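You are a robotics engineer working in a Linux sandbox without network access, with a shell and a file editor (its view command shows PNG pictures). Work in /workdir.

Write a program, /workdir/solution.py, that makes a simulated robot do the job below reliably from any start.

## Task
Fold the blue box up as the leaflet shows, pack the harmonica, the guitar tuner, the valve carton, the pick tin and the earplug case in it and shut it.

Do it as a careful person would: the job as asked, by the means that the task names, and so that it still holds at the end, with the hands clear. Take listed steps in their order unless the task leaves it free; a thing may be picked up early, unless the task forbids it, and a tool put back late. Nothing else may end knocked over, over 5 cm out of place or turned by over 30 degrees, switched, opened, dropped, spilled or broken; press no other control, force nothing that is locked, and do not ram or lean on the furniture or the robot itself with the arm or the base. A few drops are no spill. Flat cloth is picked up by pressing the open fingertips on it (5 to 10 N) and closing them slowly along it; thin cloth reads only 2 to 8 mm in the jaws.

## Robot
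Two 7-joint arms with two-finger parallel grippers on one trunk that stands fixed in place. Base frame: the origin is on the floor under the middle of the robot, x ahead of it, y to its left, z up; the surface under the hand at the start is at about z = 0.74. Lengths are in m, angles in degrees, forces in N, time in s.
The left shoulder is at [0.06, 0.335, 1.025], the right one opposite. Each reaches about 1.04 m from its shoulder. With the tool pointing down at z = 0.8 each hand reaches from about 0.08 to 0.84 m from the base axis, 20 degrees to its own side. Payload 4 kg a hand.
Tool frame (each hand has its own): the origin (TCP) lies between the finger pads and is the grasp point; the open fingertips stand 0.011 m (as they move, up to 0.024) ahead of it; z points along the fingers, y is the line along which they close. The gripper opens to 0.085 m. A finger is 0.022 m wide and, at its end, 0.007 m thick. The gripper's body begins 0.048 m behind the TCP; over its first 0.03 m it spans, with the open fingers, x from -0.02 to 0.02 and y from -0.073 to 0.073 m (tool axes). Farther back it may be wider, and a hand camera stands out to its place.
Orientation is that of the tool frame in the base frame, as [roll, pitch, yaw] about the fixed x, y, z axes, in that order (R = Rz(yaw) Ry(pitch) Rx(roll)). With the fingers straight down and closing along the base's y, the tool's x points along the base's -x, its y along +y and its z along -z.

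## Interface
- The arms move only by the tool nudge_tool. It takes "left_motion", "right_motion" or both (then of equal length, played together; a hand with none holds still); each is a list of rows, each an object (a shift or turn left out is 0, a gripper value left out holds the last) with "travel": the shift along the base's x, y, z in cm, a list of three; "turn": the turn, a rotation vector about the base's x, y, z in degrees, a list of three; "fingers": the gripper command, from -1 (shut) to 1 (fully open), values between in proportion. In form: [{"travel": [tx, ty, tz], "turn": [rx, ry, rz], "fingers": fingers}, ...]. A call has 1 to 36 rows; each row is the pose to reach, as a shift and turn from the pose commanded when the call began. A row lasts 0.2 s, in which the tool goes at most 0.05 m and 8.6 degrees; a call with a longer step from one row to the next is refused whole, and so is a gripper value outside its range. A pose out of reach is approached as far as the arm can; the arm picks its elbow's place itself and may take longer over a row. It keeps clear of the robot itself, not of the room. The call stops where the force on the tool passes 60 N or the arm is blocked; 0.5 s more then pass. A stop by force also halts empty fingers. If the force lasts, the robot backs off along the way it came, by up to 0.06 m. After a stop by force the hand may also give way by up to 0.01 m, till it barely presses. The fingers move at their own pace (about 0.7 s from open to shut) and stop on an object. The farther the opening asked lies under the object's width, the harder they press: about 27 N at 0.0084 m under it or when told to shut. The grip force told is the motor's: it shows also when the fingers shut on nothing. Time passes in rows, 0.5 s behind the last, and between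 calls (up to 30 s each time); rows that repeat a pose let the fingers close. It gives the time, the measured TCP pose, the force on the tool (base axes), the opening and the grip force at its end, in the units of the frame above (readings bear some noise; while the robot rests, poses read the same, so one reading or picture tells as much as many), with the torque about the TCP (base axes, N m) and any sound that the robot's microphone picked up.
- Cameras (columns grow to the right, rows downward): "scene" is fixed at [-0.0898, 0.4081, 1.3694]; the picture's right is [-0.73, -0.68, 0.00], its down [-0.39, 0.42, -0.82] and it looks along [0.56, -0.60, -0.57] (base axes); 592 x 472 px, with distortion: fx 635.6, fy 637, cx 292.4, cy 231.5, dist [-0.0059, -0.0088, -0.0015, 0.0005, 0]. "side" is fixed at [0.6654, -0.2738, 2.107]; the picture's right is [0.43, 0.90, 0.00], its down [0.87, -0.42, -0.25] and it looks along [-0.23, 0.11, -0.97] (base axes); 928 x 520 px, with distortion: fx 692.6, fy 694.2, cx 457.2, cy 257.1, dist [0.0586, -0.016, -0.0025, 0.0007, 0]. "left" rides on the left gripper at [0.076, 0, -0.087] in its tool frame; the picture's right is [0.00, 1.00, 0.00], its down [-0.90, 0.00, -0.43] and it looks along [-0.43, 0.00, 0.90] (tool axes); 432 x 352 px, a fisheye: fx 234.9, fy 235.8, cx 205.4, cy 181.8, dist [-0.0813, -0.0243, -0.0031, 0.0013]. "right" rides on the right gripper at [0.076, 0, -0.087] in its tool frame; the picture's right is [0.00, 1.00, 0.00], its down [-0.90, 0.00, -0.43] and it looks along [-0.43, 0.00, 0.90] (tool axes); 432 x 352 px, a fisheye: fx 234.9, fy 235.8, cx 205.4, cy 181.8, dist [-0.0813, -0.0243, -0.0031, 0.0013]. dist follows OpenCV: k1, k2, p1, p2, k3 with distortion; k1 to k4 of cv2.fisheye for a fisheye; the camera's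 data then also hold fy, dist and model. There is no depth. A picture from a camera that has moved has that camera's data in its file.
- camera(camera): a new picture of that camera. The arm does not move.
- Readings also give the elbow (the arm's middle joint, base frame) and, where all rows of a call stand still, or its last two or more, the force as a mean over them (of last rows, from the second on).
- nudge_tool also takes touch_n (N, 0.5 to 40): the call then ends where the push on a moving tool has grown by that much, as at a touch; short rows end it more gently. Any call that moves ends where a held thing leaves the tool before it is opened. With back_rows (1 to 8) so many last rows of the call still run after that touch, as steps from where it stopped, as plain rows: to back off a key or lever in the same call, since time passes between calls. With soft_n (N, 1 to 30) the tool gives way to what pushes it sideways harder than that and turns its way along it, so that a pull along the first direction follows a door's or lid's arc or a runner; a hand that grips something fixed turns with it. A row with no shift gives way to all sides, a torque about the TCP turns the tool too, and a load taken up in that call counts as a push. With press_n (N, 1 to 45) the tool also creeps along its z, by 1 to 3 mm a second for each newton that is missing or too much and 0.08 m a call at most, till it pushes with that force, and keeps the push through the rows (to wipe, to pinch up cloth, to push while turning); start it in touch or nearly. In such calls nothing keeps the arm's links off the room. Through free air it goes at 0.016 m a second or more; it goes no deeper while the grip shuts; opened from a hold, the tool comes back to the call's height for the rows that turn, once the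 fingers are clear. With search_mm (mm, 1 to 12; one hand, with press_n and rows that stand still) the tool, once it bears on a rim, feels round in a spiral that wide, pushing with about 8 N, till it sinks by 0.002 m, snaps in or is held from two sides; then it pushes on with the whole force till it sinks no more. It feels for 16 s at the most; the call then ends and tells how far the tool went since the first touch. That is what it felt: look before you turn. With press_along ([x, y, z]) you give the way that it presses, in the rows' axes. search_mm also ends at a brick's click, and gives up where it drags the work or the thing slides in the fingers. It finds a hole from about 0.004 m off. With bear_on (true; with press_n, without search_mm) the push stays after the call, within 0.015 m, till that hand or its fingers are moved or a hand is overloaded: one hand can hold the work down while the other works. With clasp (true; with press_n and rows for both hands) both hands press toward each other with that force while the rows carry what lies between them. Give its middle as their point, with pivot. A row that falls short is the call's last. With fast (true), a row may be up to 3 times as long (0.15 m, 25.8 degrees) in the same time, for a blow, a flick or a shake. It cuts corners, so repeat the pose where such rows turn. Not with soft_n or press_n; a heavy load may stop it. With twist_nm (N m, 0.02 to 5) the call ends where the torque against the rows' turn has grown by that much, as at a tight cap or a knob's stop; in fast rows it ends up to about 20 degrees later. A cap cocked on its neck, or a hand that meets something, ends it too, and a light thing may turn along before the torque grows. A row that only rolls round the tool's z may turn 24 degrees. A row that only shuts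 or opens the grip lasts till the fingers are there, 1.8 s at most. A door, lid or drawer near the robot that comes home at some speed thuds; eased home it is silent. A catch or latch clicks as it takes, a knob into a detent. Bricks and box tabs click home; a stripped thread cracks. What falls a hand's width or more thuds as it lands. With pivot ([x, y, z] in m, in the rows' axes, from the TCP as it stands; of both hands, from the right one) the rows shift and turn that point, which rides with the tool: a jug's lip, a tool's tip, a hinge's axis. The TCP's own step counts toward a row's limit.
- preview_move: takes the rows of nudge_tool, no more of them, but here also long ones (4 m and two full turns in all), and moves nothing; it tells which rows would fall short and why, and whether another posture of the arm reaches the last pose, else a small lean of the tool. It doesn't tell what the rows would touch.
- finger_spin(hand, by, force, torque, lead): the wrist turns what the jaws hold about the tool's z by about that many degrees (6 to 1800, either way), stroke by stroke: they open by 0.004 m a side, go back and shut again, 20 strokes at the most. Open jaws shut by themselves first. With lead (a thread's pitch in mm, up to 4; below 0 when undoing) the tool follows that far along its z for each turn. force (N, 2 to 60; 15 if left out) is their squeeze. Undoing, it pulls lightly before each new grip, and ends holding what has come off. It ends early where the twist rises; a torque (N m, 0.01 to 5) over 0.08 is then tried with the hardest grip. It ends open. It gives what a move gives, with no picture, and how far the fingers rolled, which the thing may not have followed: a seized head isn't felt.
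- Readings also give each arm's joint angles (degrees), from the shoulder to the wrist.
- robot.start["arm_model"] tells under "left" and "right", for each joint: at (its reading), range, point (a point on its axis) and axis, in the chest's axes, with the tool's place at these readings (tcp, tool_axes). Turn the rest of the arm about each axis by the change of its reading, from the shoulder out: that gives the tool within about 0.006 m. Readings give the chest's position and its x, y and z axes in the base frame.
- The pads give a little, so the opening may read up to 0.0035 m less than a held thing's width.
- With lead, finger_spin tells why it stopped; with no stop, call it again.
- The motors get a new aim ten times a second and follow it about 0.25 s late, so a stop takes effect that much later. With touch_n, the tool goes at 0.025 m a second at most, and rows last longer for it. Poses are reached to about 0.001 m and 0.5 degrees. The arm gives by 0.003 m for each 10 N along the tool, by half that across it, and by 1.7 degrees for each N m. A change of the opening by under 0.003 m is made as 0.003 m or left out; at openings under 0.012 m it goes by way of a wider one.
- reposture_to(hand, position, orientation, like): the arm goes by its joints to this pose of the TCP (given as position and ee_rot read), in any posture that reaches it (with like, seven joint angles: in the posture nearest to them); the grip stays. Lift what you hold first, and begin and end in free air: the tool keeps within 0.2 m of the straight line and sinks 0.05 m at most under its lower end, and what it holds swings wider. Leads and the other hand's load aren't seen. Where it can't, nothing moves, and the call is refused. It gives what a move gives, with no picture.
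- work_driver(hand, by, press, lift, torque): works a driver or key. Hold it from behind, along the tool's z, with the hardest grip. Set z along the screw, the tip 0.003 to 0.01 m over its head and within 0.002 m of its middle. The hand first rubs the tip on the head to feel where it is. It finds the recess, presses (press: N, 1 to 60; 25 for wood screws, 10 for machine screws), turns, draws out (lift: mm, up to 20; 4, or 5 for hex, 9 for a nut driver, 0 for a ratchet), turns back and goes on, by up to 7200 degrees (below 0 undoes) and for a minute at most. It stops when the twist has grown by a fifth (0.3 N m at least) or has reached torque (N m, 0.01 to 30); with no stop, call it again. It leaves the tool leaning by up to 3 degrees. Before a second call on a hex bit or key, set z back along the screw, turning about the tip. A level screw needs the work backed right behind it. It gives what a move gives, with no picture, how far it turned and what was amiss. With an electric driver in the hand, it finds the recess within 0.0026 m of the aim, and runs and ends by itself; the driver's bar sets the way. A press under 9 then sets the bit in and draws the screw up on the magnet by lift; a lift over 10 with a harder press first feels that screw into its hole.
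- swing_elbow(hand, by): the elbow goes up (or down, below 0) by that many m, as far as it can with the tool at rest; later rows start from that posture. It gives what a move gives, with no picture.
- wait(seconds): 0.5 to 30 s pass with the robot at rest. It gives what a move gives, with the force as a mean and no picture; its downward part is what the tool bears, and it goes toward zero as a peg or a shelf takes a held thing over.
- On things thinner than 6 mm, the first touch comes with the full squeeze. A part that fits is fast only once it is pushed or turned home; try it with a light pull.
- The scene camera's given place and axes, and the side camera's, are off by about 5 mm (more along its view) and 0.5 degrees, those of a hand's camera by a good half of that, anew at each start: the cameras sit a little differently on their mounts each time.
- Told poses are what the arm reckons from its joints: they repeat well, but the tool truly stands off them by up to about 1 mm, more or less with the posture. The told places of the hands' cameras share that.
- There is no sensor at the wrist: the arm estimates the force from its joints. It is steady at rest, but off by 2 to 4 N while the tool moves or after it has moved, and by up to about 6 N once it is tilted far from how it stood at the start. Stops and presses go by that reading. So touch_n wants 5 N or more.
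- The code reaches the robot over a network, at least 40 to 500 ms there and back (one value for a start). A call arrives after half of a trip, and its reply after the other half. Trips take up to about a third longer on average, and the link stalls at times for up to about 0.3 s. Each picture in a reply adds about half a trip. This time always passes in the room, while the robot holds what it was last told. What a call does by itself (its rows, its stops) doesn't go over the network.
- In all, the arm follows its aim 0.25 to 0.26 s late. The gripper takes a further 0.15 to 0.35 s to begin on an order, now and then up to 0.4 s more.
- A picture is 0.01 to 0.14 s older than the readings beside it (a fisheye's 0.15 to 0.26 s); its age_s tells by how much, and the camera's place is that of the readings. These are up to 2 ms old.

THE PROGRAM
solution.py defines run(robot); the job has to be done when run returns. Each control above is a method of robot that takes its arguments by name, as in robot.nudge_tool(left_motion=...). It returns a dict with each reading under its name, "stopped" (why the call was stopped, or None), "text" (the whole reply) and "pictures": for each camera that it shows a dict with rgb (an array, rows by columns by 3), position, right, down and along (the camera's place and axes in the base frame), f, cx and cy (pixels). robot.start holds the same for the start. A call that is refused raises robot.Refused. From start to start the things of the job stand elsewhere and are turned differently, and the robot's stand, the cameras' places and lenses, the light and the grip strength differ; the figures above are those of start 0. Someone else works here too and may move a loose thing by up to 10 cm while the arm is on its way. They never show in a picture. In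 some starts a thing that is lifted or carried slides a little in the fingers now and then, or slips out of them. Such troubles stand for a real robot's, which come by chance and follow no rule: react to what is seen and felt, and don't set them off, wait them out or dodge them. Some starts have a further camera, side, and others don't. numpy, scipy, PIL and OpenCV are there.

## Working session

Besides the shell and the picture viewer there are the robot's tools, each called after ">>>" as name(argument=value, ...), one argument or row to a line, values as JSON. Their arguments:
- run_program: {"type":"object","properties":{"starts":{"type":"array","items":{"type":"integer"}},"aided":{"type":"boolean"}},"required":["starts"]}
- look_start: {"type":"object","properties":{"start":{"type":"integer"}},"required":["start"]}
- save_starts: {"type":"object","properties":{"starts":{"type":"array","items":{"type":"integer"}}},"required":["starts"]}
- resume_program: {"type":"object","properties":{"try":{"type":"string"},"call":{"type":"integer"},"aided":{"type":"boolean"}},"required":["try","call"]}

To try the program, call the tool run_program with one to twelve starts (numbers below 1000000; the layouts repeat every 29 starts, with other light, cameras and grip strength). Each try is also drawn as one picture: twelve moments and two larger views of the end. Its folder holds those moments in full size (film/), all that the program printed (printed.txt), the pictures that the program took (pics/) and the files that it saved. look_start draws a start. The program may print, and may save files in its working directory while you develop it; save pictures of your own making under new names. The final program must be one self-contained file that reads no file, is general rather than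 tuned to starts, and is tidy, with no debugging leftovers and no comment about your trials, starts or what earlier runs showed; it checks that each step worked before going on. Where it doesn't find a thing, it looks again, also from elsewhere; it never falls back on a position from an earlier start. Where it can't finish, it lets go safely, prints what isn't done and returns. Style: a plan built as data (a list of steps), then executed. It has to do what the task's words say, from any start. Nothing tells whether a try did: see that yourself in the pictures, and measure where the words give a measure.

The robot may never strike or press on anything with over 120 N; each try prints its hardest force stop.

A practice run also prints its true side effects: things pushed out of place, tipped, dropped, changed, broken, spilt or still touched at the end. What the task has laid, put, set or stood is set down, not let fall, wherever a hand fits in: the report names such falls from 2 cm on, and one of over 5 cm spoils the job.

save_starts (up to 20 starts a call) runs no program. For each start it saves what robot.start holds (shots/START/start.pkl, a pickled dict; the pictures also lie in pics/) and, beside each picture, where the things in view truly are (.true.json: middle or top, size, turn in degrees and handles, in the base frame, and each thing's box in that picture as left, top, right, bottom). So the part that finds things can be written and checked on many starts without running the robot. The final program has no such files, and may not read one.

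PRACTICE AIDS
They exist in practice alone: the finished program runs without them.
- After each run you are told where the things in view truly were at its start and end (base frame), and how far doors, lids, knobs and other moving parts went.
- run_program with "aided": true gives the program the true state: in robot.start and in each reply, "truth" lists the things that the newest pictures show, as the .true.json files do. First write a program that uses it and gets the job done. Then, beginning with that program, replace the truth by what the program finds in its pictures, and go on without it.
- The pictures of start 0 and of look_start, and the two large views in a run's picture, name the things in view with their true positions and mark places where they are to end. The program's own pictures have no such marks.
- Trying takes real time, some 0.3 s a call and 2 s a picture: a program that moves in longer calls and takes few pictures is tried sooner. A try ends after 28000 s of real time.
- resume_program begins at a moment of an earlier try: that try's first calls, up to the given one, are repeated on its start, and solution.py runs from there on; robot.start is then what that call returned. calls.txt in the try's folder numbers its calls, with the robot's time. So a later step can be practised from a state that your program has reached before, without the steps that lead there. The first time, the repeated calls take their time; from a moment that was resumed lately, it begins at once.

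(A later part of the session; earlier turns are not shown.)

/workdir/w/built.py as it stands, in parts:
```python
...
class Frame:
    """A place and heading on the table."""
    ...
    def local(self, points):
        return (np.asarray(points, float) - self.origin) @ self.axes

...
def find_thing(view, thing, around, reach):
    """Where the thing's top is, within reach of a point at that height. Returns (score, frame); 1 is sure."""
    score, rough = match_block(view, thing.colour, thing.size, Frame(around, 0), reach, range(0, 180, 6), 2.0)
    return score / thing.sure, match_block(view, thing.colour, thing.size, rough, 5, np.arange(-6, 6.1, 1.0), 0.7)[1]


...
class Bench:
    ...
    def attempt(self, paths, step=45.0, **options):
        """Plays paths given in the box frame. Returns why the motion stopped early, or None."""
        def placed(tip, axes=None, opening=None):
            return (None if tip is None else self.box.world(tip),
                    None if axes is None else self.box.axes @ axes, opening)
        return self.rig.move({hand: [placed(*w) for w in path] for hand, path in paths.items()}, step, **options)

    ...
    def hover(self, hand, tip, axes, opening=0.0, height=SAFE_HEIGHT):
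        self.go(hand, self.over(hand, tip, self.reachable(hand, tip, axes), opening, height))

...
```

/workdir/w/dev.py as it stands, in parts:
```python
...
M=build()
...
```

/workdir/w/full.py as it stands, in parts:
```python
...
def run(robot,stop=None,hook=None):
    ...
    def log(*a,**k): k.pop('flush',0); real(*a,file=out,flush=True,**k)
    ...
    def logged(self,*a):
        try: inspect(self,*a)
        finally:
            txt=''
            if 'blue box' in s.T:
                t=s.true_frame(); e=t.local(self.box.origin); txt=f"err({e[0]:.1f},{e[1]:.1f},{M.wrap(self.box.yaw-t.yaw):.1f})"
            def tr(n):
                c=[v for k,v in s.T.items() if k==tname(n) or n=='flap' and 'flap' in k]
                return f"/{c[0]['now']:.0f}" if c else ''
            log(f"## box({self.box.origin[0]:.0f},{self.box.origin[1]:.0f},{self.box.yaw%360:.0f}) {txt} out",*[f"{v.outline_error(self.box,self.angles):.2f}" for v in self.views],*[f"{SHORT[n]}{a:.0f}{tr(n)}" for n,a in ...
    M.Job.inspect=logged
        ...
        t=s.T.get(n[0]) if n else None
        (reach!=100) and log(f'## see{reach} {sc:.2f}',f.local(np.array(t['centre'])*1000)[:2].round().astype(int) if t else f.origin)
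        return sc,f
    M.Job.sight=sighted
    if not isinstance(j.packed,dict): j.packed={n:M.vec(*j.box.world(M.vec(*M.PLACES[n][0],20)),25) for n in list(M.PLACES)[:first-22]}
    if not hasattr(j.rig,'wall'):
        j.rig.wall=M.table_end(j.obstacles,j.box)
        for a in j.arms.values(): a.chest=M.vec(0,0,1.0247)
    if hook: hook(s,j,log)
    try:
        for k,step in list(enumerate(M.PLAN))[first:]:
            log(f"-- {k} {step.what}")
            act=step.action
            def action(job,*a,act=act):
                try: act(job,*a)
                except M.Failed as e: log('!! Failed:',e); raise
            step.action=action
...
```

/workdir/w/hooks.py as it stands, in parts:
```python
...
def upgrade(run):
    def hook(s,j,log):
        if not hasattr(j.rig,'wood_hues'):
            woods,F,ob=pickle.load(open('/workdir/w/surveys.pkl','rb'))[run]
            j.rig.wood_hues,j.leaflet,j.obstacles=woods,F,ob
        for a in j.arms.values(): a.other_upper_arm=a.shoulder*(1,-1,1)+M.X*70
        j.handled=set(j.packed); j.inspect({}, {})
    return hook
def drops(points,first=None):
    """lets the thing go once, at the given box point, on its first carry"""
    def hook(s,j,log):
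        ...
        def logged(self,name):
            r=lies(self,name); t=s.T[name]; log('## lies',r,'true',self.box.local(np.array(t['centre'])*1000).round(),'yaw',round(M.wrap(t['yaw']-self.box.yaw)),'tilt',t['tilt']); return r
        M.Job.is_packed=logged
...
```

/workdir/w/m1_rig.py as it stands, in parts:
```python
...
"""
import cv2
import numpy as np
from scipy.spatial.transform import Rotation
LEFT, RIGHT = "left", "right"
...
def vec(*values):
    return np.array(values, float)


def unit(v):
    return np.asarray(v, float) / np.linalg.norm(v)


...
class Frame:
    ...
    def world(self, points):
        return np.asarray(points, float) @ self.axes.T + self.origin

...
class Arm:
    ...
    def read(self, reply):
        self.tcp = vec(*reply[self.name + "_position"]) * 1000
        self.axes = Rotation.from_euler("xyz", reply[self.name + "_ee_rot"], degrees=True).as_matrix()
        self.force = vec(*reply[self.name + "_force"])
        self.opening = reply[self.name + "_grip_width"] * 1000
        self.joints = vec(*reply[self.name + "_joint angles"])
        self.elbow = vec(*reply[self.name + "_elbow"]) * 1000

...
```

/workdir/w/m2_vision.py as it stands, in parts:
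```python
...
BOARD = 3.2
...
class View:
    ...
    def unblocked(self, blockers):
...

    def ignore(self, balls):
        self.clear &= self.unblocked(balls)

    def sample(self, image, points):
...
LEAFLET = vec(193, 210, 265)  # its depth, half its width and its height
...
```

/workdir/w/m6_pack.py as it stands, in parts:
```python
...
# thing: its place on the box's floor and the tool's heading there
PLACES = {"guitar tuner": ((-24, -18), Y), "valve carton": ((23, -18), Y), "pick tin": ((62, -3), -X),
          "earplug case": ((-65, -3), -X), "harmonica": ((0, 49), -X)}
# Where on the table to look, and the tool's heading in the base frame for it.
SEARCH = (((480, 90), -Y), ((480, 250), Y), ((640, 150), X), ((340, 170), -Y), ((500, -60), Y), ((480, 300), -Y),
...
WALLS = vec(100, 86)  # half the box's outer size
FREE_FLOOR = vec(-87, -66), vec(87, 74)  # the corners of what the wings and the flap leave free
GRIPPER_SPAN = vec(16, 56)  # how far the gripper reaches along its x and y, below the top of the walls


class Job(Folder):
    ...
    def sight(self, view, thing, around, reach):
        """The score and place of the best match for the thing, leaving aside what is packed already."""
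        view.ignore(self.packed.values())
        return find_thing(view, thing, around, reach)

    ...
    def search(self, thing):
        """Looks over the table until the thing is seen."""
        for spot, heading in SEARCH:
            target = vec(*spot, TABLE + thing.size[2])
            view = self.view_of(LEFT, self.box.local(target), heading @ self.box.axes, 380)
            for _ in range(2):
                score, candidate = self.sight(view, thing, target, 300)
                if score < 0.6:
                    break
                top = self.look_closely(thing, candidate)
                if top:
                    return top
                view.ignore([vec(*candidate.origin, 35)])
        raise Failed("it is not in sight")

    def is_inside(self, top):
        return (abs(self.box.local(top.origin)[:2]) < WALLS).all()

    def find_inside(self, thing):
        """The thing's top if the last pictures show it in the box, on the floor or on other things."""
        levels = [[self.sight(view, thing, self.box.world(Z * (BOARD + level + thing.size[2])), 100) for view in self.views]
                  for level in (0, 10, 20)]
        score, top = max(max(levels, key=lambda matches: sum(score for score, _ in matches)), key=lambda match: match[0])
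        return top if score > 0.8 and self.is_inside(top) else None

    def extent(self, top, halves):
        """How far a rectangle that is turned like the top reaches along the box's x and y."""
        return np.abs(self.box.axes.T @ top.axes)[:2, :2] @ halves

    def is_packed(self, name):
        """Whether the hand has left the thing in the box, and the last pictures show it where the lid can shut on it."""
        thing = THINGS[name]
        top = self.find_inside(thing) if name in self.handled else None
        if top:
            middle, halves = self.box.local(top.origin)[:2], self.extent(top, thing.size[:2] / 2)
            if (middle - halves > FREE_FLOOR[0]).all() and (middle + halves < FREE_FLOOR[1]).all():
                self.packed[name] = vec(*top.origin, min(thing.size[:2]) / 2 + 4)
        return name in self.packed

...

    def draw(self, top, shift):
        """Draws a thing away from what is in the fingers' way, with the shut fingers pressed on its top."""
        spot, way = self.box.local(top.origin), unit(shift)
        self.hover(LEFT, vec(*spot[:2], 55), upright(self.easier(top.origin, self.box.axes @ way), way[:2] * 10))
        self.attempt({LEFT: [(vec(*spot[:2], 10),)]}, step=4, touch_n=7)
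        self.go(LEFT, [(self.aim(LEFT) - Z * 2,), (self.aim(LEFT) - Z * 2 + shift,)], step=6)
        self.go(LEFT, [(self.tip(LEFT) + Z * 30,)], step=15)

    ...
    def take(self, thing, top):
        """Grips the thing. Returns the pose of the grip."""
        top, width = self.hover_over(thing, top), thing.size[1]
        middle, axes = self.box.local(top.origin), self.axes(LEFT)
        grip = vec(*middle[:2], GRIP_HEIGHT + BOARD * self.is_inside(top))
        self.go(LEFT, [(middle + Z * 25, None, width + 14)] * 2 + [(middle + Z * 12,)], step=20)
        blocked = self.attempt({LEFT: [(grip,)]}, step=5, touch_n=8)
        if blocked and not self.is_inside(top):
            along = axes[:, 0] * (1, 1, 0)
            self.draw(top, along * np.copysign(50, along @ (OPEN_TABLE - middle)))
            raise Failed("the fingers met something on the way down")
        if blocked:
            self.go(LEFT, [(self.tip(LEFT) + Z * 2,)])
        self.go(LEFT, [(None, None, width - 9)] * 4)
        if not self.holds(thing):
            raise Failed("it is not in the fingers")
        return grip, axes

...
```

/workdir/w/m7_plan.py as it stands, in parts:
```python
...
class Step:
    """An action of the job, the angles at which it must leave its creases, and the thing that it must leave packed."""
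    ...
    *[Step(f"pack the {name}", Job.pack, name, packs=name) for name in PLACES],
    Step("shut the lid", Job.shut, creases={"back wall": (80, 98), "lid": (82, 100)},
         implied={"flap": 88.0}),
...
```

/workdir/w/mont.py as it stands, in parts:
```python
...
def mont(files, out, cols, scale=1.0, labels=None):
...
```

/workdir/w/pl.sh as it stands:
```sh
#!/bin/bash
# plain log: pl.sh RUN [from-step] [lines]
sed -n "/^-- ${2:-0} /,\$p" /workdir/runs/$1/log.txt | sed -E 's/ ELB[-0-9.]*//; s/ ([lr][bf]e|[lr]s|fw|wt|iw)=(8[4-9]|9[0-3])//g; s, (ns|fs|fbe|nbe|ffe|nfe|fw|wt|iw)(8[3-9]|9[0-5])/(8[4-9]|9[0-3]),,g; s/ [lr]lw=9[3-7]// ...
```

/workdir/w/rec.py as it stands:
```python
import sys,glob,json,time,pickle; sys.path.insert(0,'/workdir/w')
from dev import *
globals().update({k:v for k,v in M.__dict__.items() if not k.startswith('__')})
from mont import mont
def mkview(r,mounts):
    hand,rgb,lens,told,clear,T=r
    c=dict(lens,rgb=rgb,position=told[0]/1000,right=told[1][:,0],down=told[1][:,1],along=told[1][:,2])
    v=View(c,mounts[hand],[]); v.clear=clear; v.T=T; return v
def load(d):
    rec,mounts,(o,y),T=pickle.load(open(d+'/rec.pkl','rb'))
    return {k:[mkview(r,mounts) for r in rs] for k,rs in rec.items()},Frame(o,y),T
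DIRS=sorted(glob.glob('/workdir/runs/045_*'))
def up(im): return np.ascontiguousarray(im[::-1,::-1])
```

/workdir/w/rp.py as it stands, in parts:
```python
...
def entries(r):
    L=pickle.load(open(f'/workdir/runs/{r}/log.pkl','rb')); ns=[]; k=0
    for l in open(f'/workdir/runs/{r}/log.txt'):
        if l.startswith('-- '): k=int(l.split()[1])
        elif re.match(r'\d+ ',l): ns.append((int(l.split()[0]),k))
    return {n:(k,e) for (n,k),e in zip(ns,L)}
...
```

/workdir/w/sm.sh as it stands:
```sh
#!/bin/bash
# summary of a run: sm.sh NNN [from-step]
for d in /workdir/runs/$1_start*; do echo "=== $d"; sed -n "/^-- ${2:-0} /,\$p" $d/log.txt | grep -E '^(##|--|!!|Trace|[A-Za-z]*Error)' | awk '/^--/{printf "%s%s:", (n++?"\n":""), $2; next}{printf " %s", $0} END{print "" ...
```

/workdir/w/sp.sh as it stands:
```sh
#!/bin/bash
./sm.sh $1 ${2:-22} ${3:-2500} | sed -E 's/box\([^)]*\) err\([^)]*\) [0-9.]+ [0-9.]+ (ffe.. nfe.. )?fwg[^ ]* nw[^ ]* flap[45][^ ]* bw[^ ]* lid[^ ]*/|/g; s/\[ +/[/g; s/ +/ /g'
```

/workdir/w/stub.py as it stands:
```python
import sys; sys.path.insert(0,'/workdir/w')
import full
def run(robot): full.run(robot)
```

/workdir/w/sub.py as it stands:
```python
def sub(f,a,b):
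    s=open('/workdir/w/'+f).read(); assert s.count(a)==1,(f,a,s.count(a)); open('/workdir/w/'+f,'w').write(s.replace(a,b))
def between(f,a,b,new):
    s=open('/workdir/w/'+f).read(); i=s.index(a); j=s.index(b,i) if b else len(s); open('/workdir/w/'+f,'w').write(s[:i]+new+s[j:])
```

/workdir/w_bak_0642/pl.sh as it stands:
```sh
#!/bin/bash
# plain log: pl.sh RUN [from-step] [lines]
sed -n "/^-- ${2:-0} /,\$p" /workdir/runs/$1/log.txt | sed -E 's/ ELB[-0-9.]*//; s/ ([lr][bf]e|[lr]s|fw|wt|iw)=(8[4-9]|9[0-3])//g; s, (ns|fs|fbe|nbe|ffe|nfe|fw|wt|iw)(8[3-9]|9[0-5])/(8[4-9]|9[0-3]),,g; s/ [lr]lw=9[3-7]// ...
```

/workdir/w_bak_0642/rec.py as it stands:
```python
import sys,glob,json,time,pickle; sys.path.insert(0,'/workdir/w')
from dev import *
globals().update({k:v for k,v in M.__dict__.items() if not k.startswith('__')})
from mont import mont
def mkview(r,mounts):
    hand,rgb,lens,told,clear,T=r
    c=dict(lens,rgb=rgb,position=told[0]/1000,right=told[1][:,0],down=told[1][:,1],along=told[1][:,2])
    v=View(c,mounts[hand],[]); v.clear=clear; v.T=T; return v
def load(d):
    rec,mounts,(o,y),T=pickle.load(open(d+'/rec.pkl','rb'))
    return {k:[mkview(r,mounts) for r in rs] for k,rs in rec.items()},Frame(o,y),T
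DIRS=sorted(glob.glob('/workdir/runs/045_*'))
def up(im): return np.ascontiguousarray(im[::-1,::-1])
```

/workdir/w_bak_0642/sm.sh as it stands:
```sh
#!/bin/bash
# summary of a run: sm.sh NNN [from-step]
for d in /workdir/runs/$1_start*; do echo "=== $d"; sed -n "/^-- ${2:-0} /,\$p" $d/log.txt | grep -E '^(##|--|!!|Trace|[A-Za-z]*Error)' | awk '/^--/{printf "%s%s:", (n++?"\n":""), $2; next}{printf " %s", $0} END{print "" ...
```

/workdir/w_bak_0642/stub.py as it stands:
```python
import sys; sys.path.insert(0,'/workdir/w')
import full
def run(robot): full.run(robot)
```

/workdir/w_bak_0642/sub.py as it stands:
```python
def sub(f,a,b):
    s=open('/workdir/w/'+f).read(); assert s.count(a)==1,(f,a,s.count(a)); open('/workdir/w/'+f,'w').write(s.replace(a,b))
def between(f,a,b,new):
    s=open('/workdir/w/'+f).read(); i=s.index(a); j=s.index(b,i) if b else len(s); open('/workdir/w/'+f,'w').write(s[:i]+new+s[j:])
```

```bash
cd /workdir/w; ./pl.sh 061_start96 27 26; python - <<'E'
from rp import *
fs=sorted(glob.glob('/workdir/runs/061_start96/pics/*_[lr]*t.png'),key=lambda f:int(os.path.basename(f).split('_')[0]))
mont([cv2.imread(f) for f in fs[-10:-4]],'/workdir/w/a.png',3,1.1)
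E=entries('061_start96')
T={}
for n,(k,e) in sorted(E.items()):
    for x in e[2].get('truth',[]):
        T[x['name']]=x
b=T['blue box']
for n,(k,e) in sorted(E.items()):
    t={x['name']:x for x in e[2].get('truth',[])}
    if k>=26 and 'earplug case' in t and 'blue box' in t:
        b=t['blue box']; F=Frame(np.array(b['centre'])*1000,b['yaw']); print(n,k,F.local(np.array(t['earplug case']['centre'])*1000),t['earplug case']['yaw']-b['yaw'],t['earplug case']['size'],end='; ')
E
```

```text
-- 27 shut the lid
655 L[1.2 -87.1 41.8] F[0 0 1] box[-0.4 -0.6]-1 bw=36 lf=46
656 R[0.1 282.9 87.6] F[-1 3 0] box[-0.4 -0.6]-1 lf=46
657 R[-0.2 -17.6 126.2] F[0 -1 2] box[-0.5 -1.6]0 lid=57 lf=46
658 L[0.5 -79.9 156.7] F[4 1 0] box[-0.5 -1.6]-1 bw=90 lid=57 lf=46
659 L[0.7 -76.2 124.3] F[3 -1 2] box[-0.5 -1.6]-1 bw=90 lid=58 lf=56
660 R[-0. 115. 42.3] F[2 0 1] box[-0.5 -1.6]-1 bw=90 lid=57 lf=57
661 R[-0.1 91.5 41.8] F[1 2 -2] box[-0.5 -1.6]-1 bw=90 lid=57 lf=58
662 L[0.6 -75. 63.6] F[2 -4 3] box[-0.5 -1.6]-1 bw=88 lid=78 lf=98
663 R[0.1 98.8 74.5] F[0 2 0] box[-0.4 0.4]0 bw=86 lid=80 lf=93
664 R[-0.2 10.5 82.6] F[-1 2 1] box[-0.3 1.4]0 bw=86 lid=80 lf=93
665 L[1.3 -76.3 63.9] F[2 1 1] R[-0. 9.2 73.5] F[3 0 11] box[-0.3 1.4]0 bw=87 lid=82 lf=93
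666 L[0.7 -106.5 67.4] F[4 1 0] box[-0.3 1.4]0 bw=87 lid=82 lf=93
667 R[-0. 9.6 73.9] F[1 0 5] box[-0.3 1.4]0 bw=87 lid=82 lf=93 stopped in row 4 (right hand): the force on the tool changed by as much as was asked; the commanded pose now l
!! Failed: the lid does not go down
668 L[10.2 -210.5 200.1] F[2 1 0] box[-0.3 1.4]0 bw=87 lid=82 lf=93
669 R[9.8 71.1 263.5] F[0 0 1] box[-0.3 1.4]0 bw=87 lid=82 lf=93
670 box[-0.3 1.4]0 bw=87 lid=82 lf=93
672 box[-0.3 1.4]0 bw=87 lid=82 lf=93
## box(469,-181,184) err(-0.7,2.0,-0.1) out 0.10 0.06 fwg95/96 nw98/97 flap88/93 bw91/87 lid77/82
shut the lid: the lid does not go down; the lid stands at 77 degrees
674 L[-0. -125.4 89.9] F[2 0 0] box[0.7 -2. ]0 lid=82 lf=93
675 R[0. 116.4 40.6] F[0 2 -1] box[0.7 -2. ]0 bw=87 lid=82 lf=93
676 R[0.3 92.9 40. ] F[0 3 -1] box[0.6 -4. ]0 bw=87 lid=82 lf=93
677 L[-1. -74.5 64.9] F[4 -5 4] box[-0.3 -2. ]-1 bw=87 lid=82 lf=93
678 R[0.7 100.1 73.7] F[0 2 -1] box[-0.1 0. ]-1 bw=87 lid=82 lf=93
606 26 [-66.2  -2.5  11. ] 271.0 [0.048, 0.034, 0.019]; 607 26 [-66.2  -2.5  11. ] 271.0 [0.048, 0.034, 0.019]; 608 26 [-66.2  -2.5  11. ] 271.0 [0.048, 0.034, 0.019]; 610 26 [-66.2  -2.5  11. ] 271.0 [0.048, 0.034, 0.019]; 611 26 [-66.2  -2.5  11. ] 271.0 [0.048, 0.034, 0.019]; 613 26 [-66.2  -2.5  11. ] 271.0 [0.048, 0.034, 0.019]; 614 26 [-66.2  -2.5  11. ] 271.0 [0.048, 0.034, 0.019]; 616 26 [-66.2  -2.5  11. ] 271.0 [0.048, 0.034, 0.019]; 617 26 [-66.2  -2.5  11. ] 271.0 [0.048, 0.034, 0.019]; 618 26 [-66.2  -2.5  11. ] 271.0 [0.048, 0.034, 0.019]; 619 26 [-66.2  -2.5  11. ] 271.0 [0.048, 0.034, 0.019]; 620 26 [-66.2  -2.5  11. ] 271.0 [0.048, 0.034, 0.019]; 621 26 [-67.2  -1.5  11. ] 271.0 [0.048, 0.034, 0.019]; 622 26 [-67.2  -1.5  11. ] 271.0 [0.048, 0.034, 0.019]; 623 26 [-67.2  -1.5  11. ] 271.0 [0.048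, 0.034, 0.019]; 624 26 [-67.2  -1.5  11. ] 271.0 [0.048, 0.034, 0.019]; 626 26 [-67.2  -1.5  11. ] 271.0 [0.048, 0.034, 0.019]; 628 26 [-67.2  -1.5  11. ] 271.0 [0.048, 0.034, 0.019]; 629 26 [-67.2  -1.5  11. ] 271.0 [0.048, 0.034, 0.019]; 630 26 [-67.2  -1.5  11. ] 271.0 [0.048, 0.034, 0.019]; 631 26 [-70.9   3.7  11. ] 272.0 [0.048, 0.034, 0.019]; 632 26 [-70.9   4.7  11. ] 273.0 [0.048, 0.034, 0.019]; 633 26 [-70.9   4.7  11. ] 273.0 [0.048, 0.034, 0.019]; 634 26 [-70.9   4.7  11. ] 273.0 [0.048, 0.034, 0.019]; 636 26 [-70.9   4.7  11. ] 273.0 [0.048, 0.034, 0.019]; 637 26 [-70.9   4.7  11. ] 273.0 [0.048, 0.034, 0.019]; 639 26 [-70.9   4.7  11. ] 273.0 [0.048, 0.034, 0.019]; 640 26 [-70.9   4.7  11. ] 273.0 [0.048, 0.034, 0.019]; 641 26 [-71.8   4.8  11. ] 273.0 [0.048, 0.034, 0.019]; 642 26 [-71.8   4.8  11. ] 273.0 [0.048, 0.034, 0.019]; 643 26 [-71.8   4.8  11. ] 273.0 [0.048, 0.034, 0.019]; 644 26 [-71.8   4.8  11. ] 273.0 [0.048, 0.034, 0.019]; 645 26 [-71.8   4.8  11. ] 273.0 [0.048, 0.034, 0.019]; 646 26 [-71.8   4.8  11. ] 273.0 [0.048, 0.034, 0.019]; 647 26 [-71.8   4.8  11. ] 273.0 [0.048, 0.034, 0.019]; 648 26 [-71.8   4.8  11. ] 273.0 [0.048, 0.034, 0.019]; 649 26 [-71.8   4.8  11. ] 273.0 [0.048, 0.034, 0.019]; 650 26 [-71.8   4.8  11. ] 273.0 [0.048, 0.034, 0.019]; 651 26 [-71.8   4.8  11. ] 273.0 [0.048, 0.034, 0.019]; 653 26 [-71.8   4.8  11. ] 273.0 [0.048, 0.034, 0.019]; 655 27 [-71.8   4.8  11. ] 273.0 [0.048, 0.034, 0.019]; 656 27 [-71.8   4.8  11. ] 273.0 [0.048, 0.034, 0.019]; 657 27 [-71.8   6.   11. ] 272.0 [0.048, 0.034, 0.019]; 658 27 [-71.8   4.8  11. ] 273.0 [0.048, 0.034, 0.019]; 659 27 [-71.8   4.8  11. ] 273.0 [0.048, 0.034, 0.019]; 660 27 [-71.8   4.8  11. ] 273.0 [0.048, 0.034, 0.019]; 661 27 [-71.8   4.8  11. ] 273.0 [0.048, 0.034,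 0.019]; 662 27 [-71.8   4.8  11. ] 273.0 [0.048, 0.034, 0.019]; 663 27 [-71.8   6.   11. ] 272.0 [0.048, 0.034, 0.019]; 664 27 [-71.8   5.   11. ] 272.0 [0.048, 0.034, 0.019]; 665 27 [-71.8   6.   11. ] 272.0 [0.048, 0.034, 0.019]; 666 27 [-71.8   6.   11. ] 272.0 [0.048, 0.034, 0.019]; 667 27 [-71.8   5.   11. ] 272.0 [0.048, 0.034, 0.019]; 668 27 [-70.8   5.   11. ] 272.0 [0.048, 0.034, 0.019]; 669 27 [-70.8   5.   11. ] 272.0 [0.048, 0.034, 0.019]; 670 27 [-70.8   5.   11. ] 272.0 [0.048, 0.034, 0.019]; 672 27 [-70.8   5.   11. ] 272.0 [0.048, 0.034, 0.019]; 674 27 [-70.8   5.   11. ] 272.0 [0.048, 0.034, 0.019]; 675 27 [-70.8   5.   11. ] 272.0 [0.048, 0.034, 0.019]; 676 27 [-70.8   6.   11. ] 272.0 [0.048, 0.034, 0.019]; 677 27 [-70.9   4.7  11. ] 273.0 [0.048, 0.034, 0.019]; 678 27 [-70.9   4.7  11. ] 273.0 [0.048, 0.034, 0.019]; 679 27 [-70.9   4.7  11. ] 273.0 [0.048, 0.034, 0.019]; 680 27 [-70.9   4.7  11. ] 273.0 [0.048, 0.034, 0.019]; 681 27 [-70.9   4.7  11. ] 273.0 [0.048, 0.034, 0.019]; 682 27 [-70.9   4.7  11. ] 273.0 [0.048, 0.034, 0.019]; 683 27 [-70.9   4.7  11. ] 273.0 [0.048, 0.034, 0.019]; 684 27 [-70.9   4.7  11. ] 273.0 [0.048, 0.034, 0.019]; 685 27 [-70.9   4.7  11. ] 273.0 [0.048, 0.034, 0.019]; 687 27 [-70.9   4.7  11. ] 273.0 [0.048, 0.034, 0.019]; 689 27 [-70.9   4.7  11. ] 273.0 [0.048, 0.034, 0.019]; 690 27 [-70.9   4.7  11. ] 273.0 [0.048, 0.034, 0.019]; 691 27 [-69.9   4.7  11. ] 272.0 [0.048, 0.034, 0.019]; 692 27 [-70.8   5.7  11. ] 272.0 [0.048, 0.034, 0.019]; 693 27 [-69.8   5.7  11. ] 272.0 [0.048, 0.034, 0.019]; 694 27 [-69.8   5.7  11. ] 272.0 [0.048, 0.034, 0.019]; 695 27 [-69.8   5.7  11. ] 272.0 [0.048, 0.034, 0.019]; 696 27 [-69.8   5.7  11. ] 272.0 [0.048, 0.034, 0.019]; 697 27 [-69.8   5.7  11. ] 272.0 [0.048, 0.034, 0.019];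 698 27 [-69.8   5.7  11. ] 272.0 [0.048, 0.034, 0.019]; 699 27 [-69.8   5.7  11. ] 272.0 [0.048, 0.034, 0.019]; 700 27 [-69.8   5.7  11. ] 272.0 [0.048, 0.034, 0.019]; 702 27 [-69.8   5.7  11. ] 272.0 [0.048, 0.034, 0.019]; 704 27 [-69.8   5.7  11. ] 272.0 [0.048, 0.034, 0.019]; 705 27 [-69.8   5.7  11. ] 272.0 [0.048, 0.034, 0.019]; 706 27 [-69.8   5.7  11. ] 272.0 [0.048, 0.034, 0.019]; 707 27 [-69.7   6.7  11. ] 272.0 [0.048, 0.034, 0.019]; 708 27 [-69.8   5.7  11. ] 272.0 [0.048, 0.034, 0.019]; 709 27 [-69.8   5.7  11. ] 272.0 [0.048, 0.034, 0.019]; 710 27 [-69.8   5.7  11. ] 272.0 [0.048, 0.034, 0.019]; 711 27 [-69.8   5.7  11. ] 272.0 [0.048, 0.034, 0.019]; 712 27 [-69.8   5.7  11. ] 272.0 [0.048, 0.034, 0.019]; 713 27 [-69.8   5.7  11. ] 271.0 [0.048, 0.034, 0.019]; 714 27 [-69.8   5.7  11. ] 271.0 [0.048, 0.034, 0.019]; 715 27 [-69.8   5.7  11. ] 271.0 [0.048, 0.034, 0.019]; 717 27 [-69.8   5.7  11. ] 271.0 [0.048, 0.034, 0.019]; 
```

View /workdir/w/a.png

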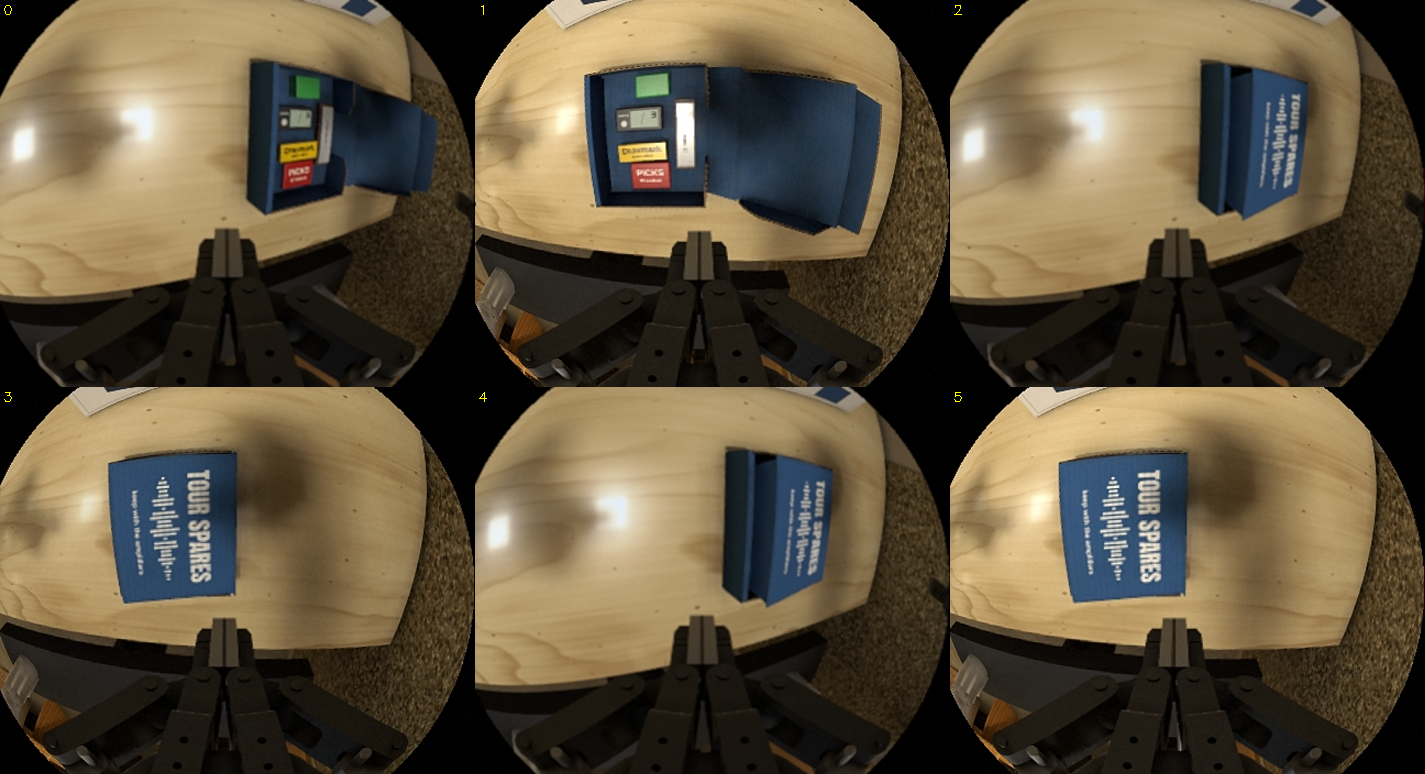

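```bash
cd /workdir/w; python - <<'E'
from sub import *
between('m6_pack.py',"PLACES = {","# Where on the table",'''PLACES = {"guitar tuner": ((-23, -18), Y), "valve carton": ((22.5, -18), Y), "pick tin": ((61, -3), -X),
          "earplug case": ((-63, -3), -X), "harmonica": ((0, 49), -X)}
''')
sub('m6_pack.py',"FREE_FLOOR = vec(-87, -66), vec(87, 74)","FREE_FLOOR = vec(-85, -64), vec(85, 72)")
between('m6_pack.py',"    def find_inside(","    def extent(",'''    def find_inside(self, thing):
        """The thing's top if the last pictures show it in the box. It lies at the level on which both agree best."""
        def agreement(matches):
            (first, here), (second, there) = matches
            return first + second - min(np.linalg.norm(here.origin - there.origin) / 10, 2.5)
        levels = [[self.sight(view, thing, self.box.world(Z * (BOARD + level + thing.size[2])), 100) for view in self.views]
                  for level in (0, 10, 20)]
        score, top = max(max(levels, key=agreement), key=lambda match: match[0])
        return top if score > 0.8 and self.is_inside(top) else None

''')
between('m6_pack.py',"    def is_packed(","    def draw(",'''    def way_to_free_floor(self, thing, top, room=(0, 0)):
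        """The shift that takes a thing in the box out of the lid's way and gives it room toward the sides and the front."""
        middle, halves = self.box.local(top.origin)[:2], self.extent(top, thing.size[:2] / 2)
        room = np.maximum(room, halves)
        return vec(*np.clip(middle, FREE_FLOOR[0] + room, FREE_FLOOR[1] - (room[0], halves[1])) - middle, 0)

    def way_off_walls(self, thing, top):
        """The shift that the thing needs for the gripper to fit between it and the walls of the box."""
        middle, span = self.box.local(top.origin), self.extent(top, GRIPPER_SPAN)
        if self.is_inside(top):
            return self.way_to_free_floor(thing, top, span - 8)
        return -Y * max(middle[1] + WALLS[1] + span[1], 0) * (abs(middle[0]) < WALLS[0] + span[0])

    def is_packed(self, name):
        """Whether the hand has left the thing in the box, and the last pictures show it off the walls."""
        thing = THINGS[name]
        top = self.find_inside(thing) if name in self.handled else None
        if top and np.linalg.norm(self.way_to_free_floor(thing, top)) < 5:
            self.packed[name] = vec(*top.origin, min(thing.size[:2]) / 2 + 4)
        return name in self.packed

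    # -- moving things

''')
sub('m6_pack.py','''        view.ignore(self.packed.values())
        return find_thing(view, thing, around, reach)''','''        others = [ball for name, ball in self.packed.items() if THINGS[name] is not thing]
        return find_thing(view.without(others), thing, around, reach)''')
sub('m6_pack.py',"leaving aside what is packed already","leaving aside the others that are packed")
sub('m6_pack.py',"view.ignore([vec(*candidate.origin, 35)])","view = view.without([vec(*candidate.origin, 35)])")
sub('m2_vision.py','''    def ignore(self, balls):
        self.clear &= self.unblocked(balls)
''','''    def without(self, balls):
        """The same picture, with what lies in these balls out of sight."""
        view = copy.copy(self)
        view.clear = self.clear & self.unblocked(balls)
        return view
''')
sub('m1_rig.py',"import cv2\n","import copy\n\nimport cv2\n")
s=open('m6_pack.py').read()+'''
    def clear_walls(self):
        """Draws inward whatever has come to lie where the wings or the flap must go."""
        for thing in THINGS.values():
            top = self.find_inside(thing)
            shift = self.way_to_free_floor(thing, top) if top else np.zeros(3)
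            if shift.any():
                self.hover(RIGHT, *RIGHT_ASIDE, height=160)
                self.draw(top, shift + unit(shift) * 5)
'''
open('m6_pack.py','w').write(s)
sub('m7_plan.py','''    Step("shut the lid"''','''    Step("keep the things off the walls", Job.clear_walls),
    Step("shut the lid"''')
sub('full.py',"    if hook: hook","""    inside=M.Job.find_inside
    def found(self,thing):
        f=inside(self,thing); n=[k for k in M.THINGS if M.THINGS[k] is thing][0]; t=s.T.get(n)
        if f: log('## in',n[:3],self.box.local(f.origin).round().astype(int),'true',self.box.local(np.array(t['centre'])*1000).round().astype(int) if t else '')
        return f
    M.Job.find_inside=found
    if hook: hook""")
sub('full.py',"            log(f\"## box(","""            l=s.T.get('box leaflet')
            if l and self.leaflet:
                l0=s.__dict__.setdefault('l0',l); d=np.linalg.norm(np.subtract(l['centre'],l0['centre']))*1000
                if d>2.5: txt+=f' LEAFLET{d:.0f}'
            log(f\"## box(""")
s=open('hooks.py').read().replace("log('## lies',r,'true',self.box.local(np.array(t['centre'])*1000).round(),'yaw'","log('## lies',r,'yaw'"); open('hooks.py','w').write(s)
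E
python -c "import dev"; cat > ../solution.py <<'E'
import sys; sys.path.insert(0,'/workdir/w')
import full,hooks
def run(robot): full.run(robot,hook=hooks.drops({'valve carton':(60,-150,50),'pick tin':(40,-118,-15),'earplug case':(-30,-112,30),'harmonica':(-30,-15,25)},hooks.upgrade('058_start91')))
E
```

```text
(no output)
```

>>> resume_program(
  try="058_start91",
  call=354,
  aided=true,
)

```text
start 91: the program ran to its end; ended at 1558 s after 330 calls; force stops 0; side effects: none; picture: runs/062_start91/film.png
truly, at the start (base frame, m): blue box middle [0.447, -0.155, 0.741], turned 160.0 degrees; harmonica middle [0.464, 0.22, 0.749], turned -112.0 degrees; blue box inside top [0.447, -0.157, 0.743], turned 160.0 degrees; guitar tuner middle [0.714, 0.23, 0.748], turned -170.0 degrees; valve carton middle [0.425, 0.341, 0.752], turned 114.0 degrees; pick tin middle [0.356, 0.138, 0.749], turned 169.0 degrees; earplug case middle [0.643, 0.299, 0.749], turned -119.0 degrees; blue box left front ear middle [0.599, -0.096, 0.741], turned to -0.0 degrees (shut 90.0, open 0.0); blue box front wall middle [0.484, -0.053, 0.741], turned to -0.0 degrees (shut 90.0, open 0.0); blue box wall top middle [0.494, -0.025, 0.741], turned to -0.0 degrees (shut 90.0, open 0.0); blue box inner wall middle [0.504, 0.002, 0.741], turned to -0.0 degrees (shut 90.0, open 0.0); blue box left side middle [0.563, -0.197, 0.741], turned to 0.0 degrees (shut 90.0, open 0.0); box leaflet middle [0.779, -0.057, 0.873], turned -73.0 degrees; blue box right front ear middle [0.368, -0.012, 0.741], turned to -0.0 degrees (shut 90.0, open 0.0); blue box left back ear middle [0.526, -0.298, 0.741], turned to 0.0 degrees (shut 90.0, open 0.0); blue box back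 wall middle [0.41, -0.257, 0.741], turned to -0.0 degrees (shut 90.0, open 0.0)
truly, at the end (base frame, m): blue box middle [0.476, -0.126, 0.741], turned -176.0 degrees; harmonica middle [0.477, -0.176, 0.752], turned 4.0 degrees; guitar tuner middle [0.5, -0.106, 0.751], turned 93.0 degrees; valve carton middle [0.452, -0.111, 0.755], turned 94.0 degrees; pick tin middle [0.414, -0.129, 0.752], turned -86.0 degrees; earplug case middle [0.538, -0.121, 0.752], turned -87.0 degrees; blue box wall top middle [0.471, -0.047, 0.794], turned to 91.1 degrees (shut 90.0, open 0.0); blue box front wall middle [0.471, -0.044, 0.768], turned to 89.5 degrees (shut 90.0, open 0.0); blue box inner wall middle [0.472, -0.051, 0.768], turned to 89.4 degrees (shut 90.0, open 0.0); blue box lid flap middle [0.472, -0.055, 0.77], turned to 85.4 degrees (shut 90.0, open 0.0); blue box lid middle [0.477, -0.133, 0.793], turned to 93.1 degrees (shut 90.0, open 0.0); blue box left front ear middle [0.539, -0.043, 0.768], turned to 89.6 degrees (shut 90.0, open 0.0); blue box back wall middle [0.482, -0.208, 0.768], turned to 87.7 degrees (shut 90.0, open 0.0); blue box right back ear middle [0.414, -0.208, 0.768], turned to 89.5 degrees (shut 90.0, open 0.0); blue box left back ear middle [0.549, -0.2, 0.768], turned to 89.5 degrees (shut 90.0, open 0.0); blue box right lid wing middle [0.388, -0.136, 0.773], turned to 97.5 degrees (shut 90.0, open 0.0)
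truly, parts that move: blue box left front ear turns from 90 (shut) to 0 (open) degrees: -0 at the start, -27.8 to 148 on the way, 89.6 at the end; blue box front wall turns from 90 (shut) to 0 (open) degrees: -0 at the start, -0.1 to 90.5 on the way, 89.5 at the end; blue box wall top turns from 90 (shut) to 0 (open) degrees: -0 at the start, -0 to 95.1 on the way, 91.1 at the end; blue box inner wall turns from 90 (shut) to 0 (open) degrees: -0 at the start, -0 to 152.1 on the way, 89.4 at the end; blue box left side turns from 90 (shut) to 0 (open) degrees: 0 at the start, 0 to 146.2 on the way, 89.6 at the end; blue box right front ear turns from 90 (shut) to 0 (open) degrees: -0 at the start, -30.4 to 146.8 on the way, 89.6 at the end; blue box left back ear turns from 90 (shut) to 0 (open) degrees: 0 at the start, -27.8 to 148 on the way, 89.5 at the end; blue box back wall turns from 90 (shut) to 0 (open) degrees: -0 at the start, -0.7 to 90.1 on the way, 87.7 at the end
done t=1558 wall=614
```

```bash
cd /workdir/w; ./sp.sh 062
```

```text
=== /workdir/runs/062_start91
22: see300 1.51 [-2 2] see120 1.80 [-1 0] see120 1.58 [1 0] | in gui [-25 -17 20] true [-22 -19 11] lies True yaw -90 tilt 0
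23: see300 0.40 [445 67] see300 1.55 [-1 1] see120 0.66 [1 0] see120 2.58 [0 1] see120 1.71 [-1 0] !! dropped at (60, -150, 50) !! Failed: dropped on purpose | lies False yaw -35 tilt 0 see300 0.40 [130 89] see300 0.61 [8 -26] see120 3.18 [0 1] see120 2.88 [0 0] | in val [22 -19 28] true [23 -18 15] lies True yaw -90 tilt 0
24: see300 2.27 [1 3] see120 1.91 [0 0] see120 1.52 [-1 0] !! dropped at (40, -118, -15) !! Failed: dropped on purpose | lies False yaw 74 tilt 0 see300 0.23 [-38 11] see300 0.14 [-494 0] see300 1.62 [3 3] see120 1.65 [2 0] see120 1.67 [2 0] see120 2.12 [2 0] !! Failed: the fingers met something on the way down | lies False yaw 74 tilt 0 see300 0.36 [1 0] see300 0.17 [-131 211] see300 1.79 [3 3] see120 1.63 [1 0] see120 1.61 [2 -1] see120 2.17 [2 -1] !! Failed: the fingers met something on the way down | lies False yaw 74 tilt 0 see300 1.04 [1 0] see120 1.74 [1 0] see120 2.20 [2 1] | in pic [65 -4 21] true [63 -2 12] lies True yaw 91 tilt 0
25: see300 1.74 [2 2] see120 1.97 [1 0] see120 1.99 [0 0] !! Failed: the left hand was stopped: stopped in row 5 (left hand): the held thing left the tool; the commanded pose is now the measured one | lies False yaw 56 tilt 0 see300 1.79 [2 1] see120 2.05 [1 1] see120 2.06 [-1 0] | in ear [-62 -2 22] true [-62 -2 12] lies True yaw 89 tilt 0
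26: see300 0.51 [-2 5] see300 0.66 [-4 -1] see120 1.56 [-2 1] see120 1.90 [-1 0] !! dropped at (-30, -15, 25) !! Failed: dropped on purpose | lies False yaw -154 tilt 4 in har [-34 -16 42] true [-33 -14 35] see120 1.75 [-1 1] see120 1.52 [2 1] | in har [3 48 22] true [2 48 12] lies True yaw -180 tilt 0
27: in gui [-27 -18 20] true [-26 -20 11] in val [22 -18 28] true [22 -18 15] in pic [64 -5 21] true [62 -3 12] in ear [-64 -3 22] true [-63 -3 12] in har [3 48 22] true [2 48 12] |
28: box(477,-127,184) err(-0.7,1.1,-0.3) 0.12 0.05 fwg96/97 nw99/98 flap88/85 bw90/88 lid91/93
```

```bash
cd /workdir/w; ./pl.sh 062_start91 24 100 | grep -v '^[0-9]* box\|^##' | sed -n '9,52p' | sed -E 's/ (bw|lf|lid)=[-0-9]*//g; s/stopped in row.*/STOP/' | cut -c1-90
```

```text
455 L[103. -268.9 7.1] F[0 -1 -1] w59.1 box[-0.4 -1.2]0 llw=98 rlw=98
456 L[39.3 -118. 74.8] F[-1 -1 -1] w59.1 box[-0.4 -1.2]0
457 L[39.3 -118.2 77.7] F[-1 -1 -1] w69.7 box[-0.4 -1.2]0
!! dropped at (40, -118, -15)
!! Failed: dropped on purpose
458 L[8.9 -210.5 199.3] F[-1 1 1] box[-0.4 -1.2]0 llw=98 rlw=98
459 R[10. 70.5 263.9] F[0 1 0] box[-0.4 -1.2]0 llw=98 rlw=98
pack the pick tin: dropped on purpose; it is not seen in its place
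464 R[10.1 270.6 249.2] F[1 1 0] box[-0.5 -1.9]0 llw=98 rlw=98
465 L[-18.4 -213.3 286.6] F[-1 -1 -1] box[-0.5 -1.9]0 llw=98 rlw=98
468 L[-28.7 -373.1 285.9] F[0 -1 0] box[-0.5 -1.9]0 llw=98 rlw=98
471 L[-173.2 -266.8 285.8] F[0 -2 0] box[-0.5 -1.9]0 llw=98 rlw=98
474 L[61.9 -139.7 135.5] F[-1 0 -1] w85.1 box[-0.5 -1.9]0 rlw=98
477 L[34. -128.2 54.4] F[-1 -1 2] box[-0.5 -1.9]0
478 L[34.1 -129. 19.2] F[-1 -1 1] box[-0.5 -1.9]0 STOP
479 L[34. -151.3 19.4] F[-1 1 4] box[-0.5 -1.9]0
480 L[34.3 -151.1 49.9] F[-1 -1 0] box[-0.5 -1.9]0
481 L[64.6 -160.3 137. ] F[-2 0 0] w85.1 box[-0.5 -1.9]0 rlw=98
484 L[35.6 -150.8 62.8] F[0 -1 0] w85.1 box[-0.5 -1.9]0
487 L[35.5 -150.7 30. ] F[0 -1 0] w73.1 box[-0.5 -1.9]0
488 L[34.9 -150. 7.9] F[-1 -2 1] w73.1 box[-0.5 -1.9]0 STOP
489 L[35.9 -152.2 54.5] F[0 -1 0] box[-0.5 -1.9]0
490 L[35.7 -151.8 19.4] F[-1 -1 1] box[-0.5 -1.9]0 STOP
491 L[-11.9 -137.7 19.1] F[1 -1 5] box[-0.5 -1.9]0
492 L[-11.7 -138.2 48.9] F[-1 0 -2] box[-0.5 -1.9]0
!! Failed: the fingers met something on the way down
493 L[9.7 -210.8 199.8] F[-2 0 1] box[-0.5 -1.9]0 llw=98 rlw=98
494 R[10.4 69.5 264.9] F[0 1 0] box[-0.5 -1.9]0 llw=98 rlw=98
pack the pick tin: the fingers met something on the way down; it is not seen in its place
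499 R[10.6 270.6 249.7] F[-1 0 -1] box[-0.4 -2.2]0 llw=98 rlw=98
500 L[-17.4 -213.6 287.1] F[0 0 0] box[-0.4 -2.2]0 llw=98 rlw=98
503 L[-27.5 -373.6 287.1] F[-1 -2 0] box[-0.4 -2.2]0 llw=98 rlw=98
506 L[-171.6 -267.7 286.7] F[-1 0 -1] box[-0.4 -2.2]0 llw=98 rlw=98
509 L[16.3 -148.3 136.3] F[0 -1 -1] w85.1 box[-0.4 -2.2]0 rlw=98
512 L[-10.8 -138.2 54.9] F[0 0 2] box[-0.4 -2.2]0
513 L[-10.2 -137.6 19.2] F[0 0 2] box[-0.4 -2.2]0 STOP
514 L[-10.8 -152.3 19. ] F[-2 1 5] box[-0.4 -2.2]0
515 L[-10.6 -152.1 47.9] F[-1 0 0] box[-0.4 -2.2]0
516 L[17.5 -160.2 136.3] F[-1 -1 0] w84.9 box[-0.4 -2.2]0 rlw=98
519 L[-12.2 -151.9 62.2] F[-1 0 0] w84.9 box[-0.4 -2.2]0
522 L[-12.3 -151.8 29.7] F[-1 0 -1] w72.9 box[-0.4 -2.2]0
523 L[-12.6 -151.6 7.5] F[-1 -1 1] w72.9 box[-0.3 -1.2]0 STOP
524 L[-12.6 -152.3 54.9] F[0 0 1] box[-0.3 -1.2]0
525 L[-12.5 -152.3 19.4] F[-1 0 1] box[-0.3 -1.2]0 STOP
```

```bash
cd /workdir/w; python - <<'E'
from sub import *
sub('m6_pack.py',"GRIPPER_SPAN = vec(16, 56)  # how far the gripper reaches along its x and y, below the top of the walls\n","")
sub('m6_pack.py',"span = self.box.local(top.origin), self.extent(top, GRIPPER_SPAN)","span = self.box.local(top.origin), self.extent(top, (16, thing.size[1] / 2 + 42))")
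sub('m6_pack.py',"span - 8)","span - 11)")
sub('m6_pack.py','''        blocked = self.attempt({LEFT: [(grip,)]}, step=5, touch_n=8)
        if blocked and not self.is_inside(top):''','''        blocked = self.attempt({LEFT: [(grip,)]}, step=5, touch_n=8)
        if self.tip(LEFT)[2] > grip[2] + 6 and not self.is_inside(top):''')
E
python -c "import dev"; cp stub.py ../solution.py
```

```text
(no output)
```

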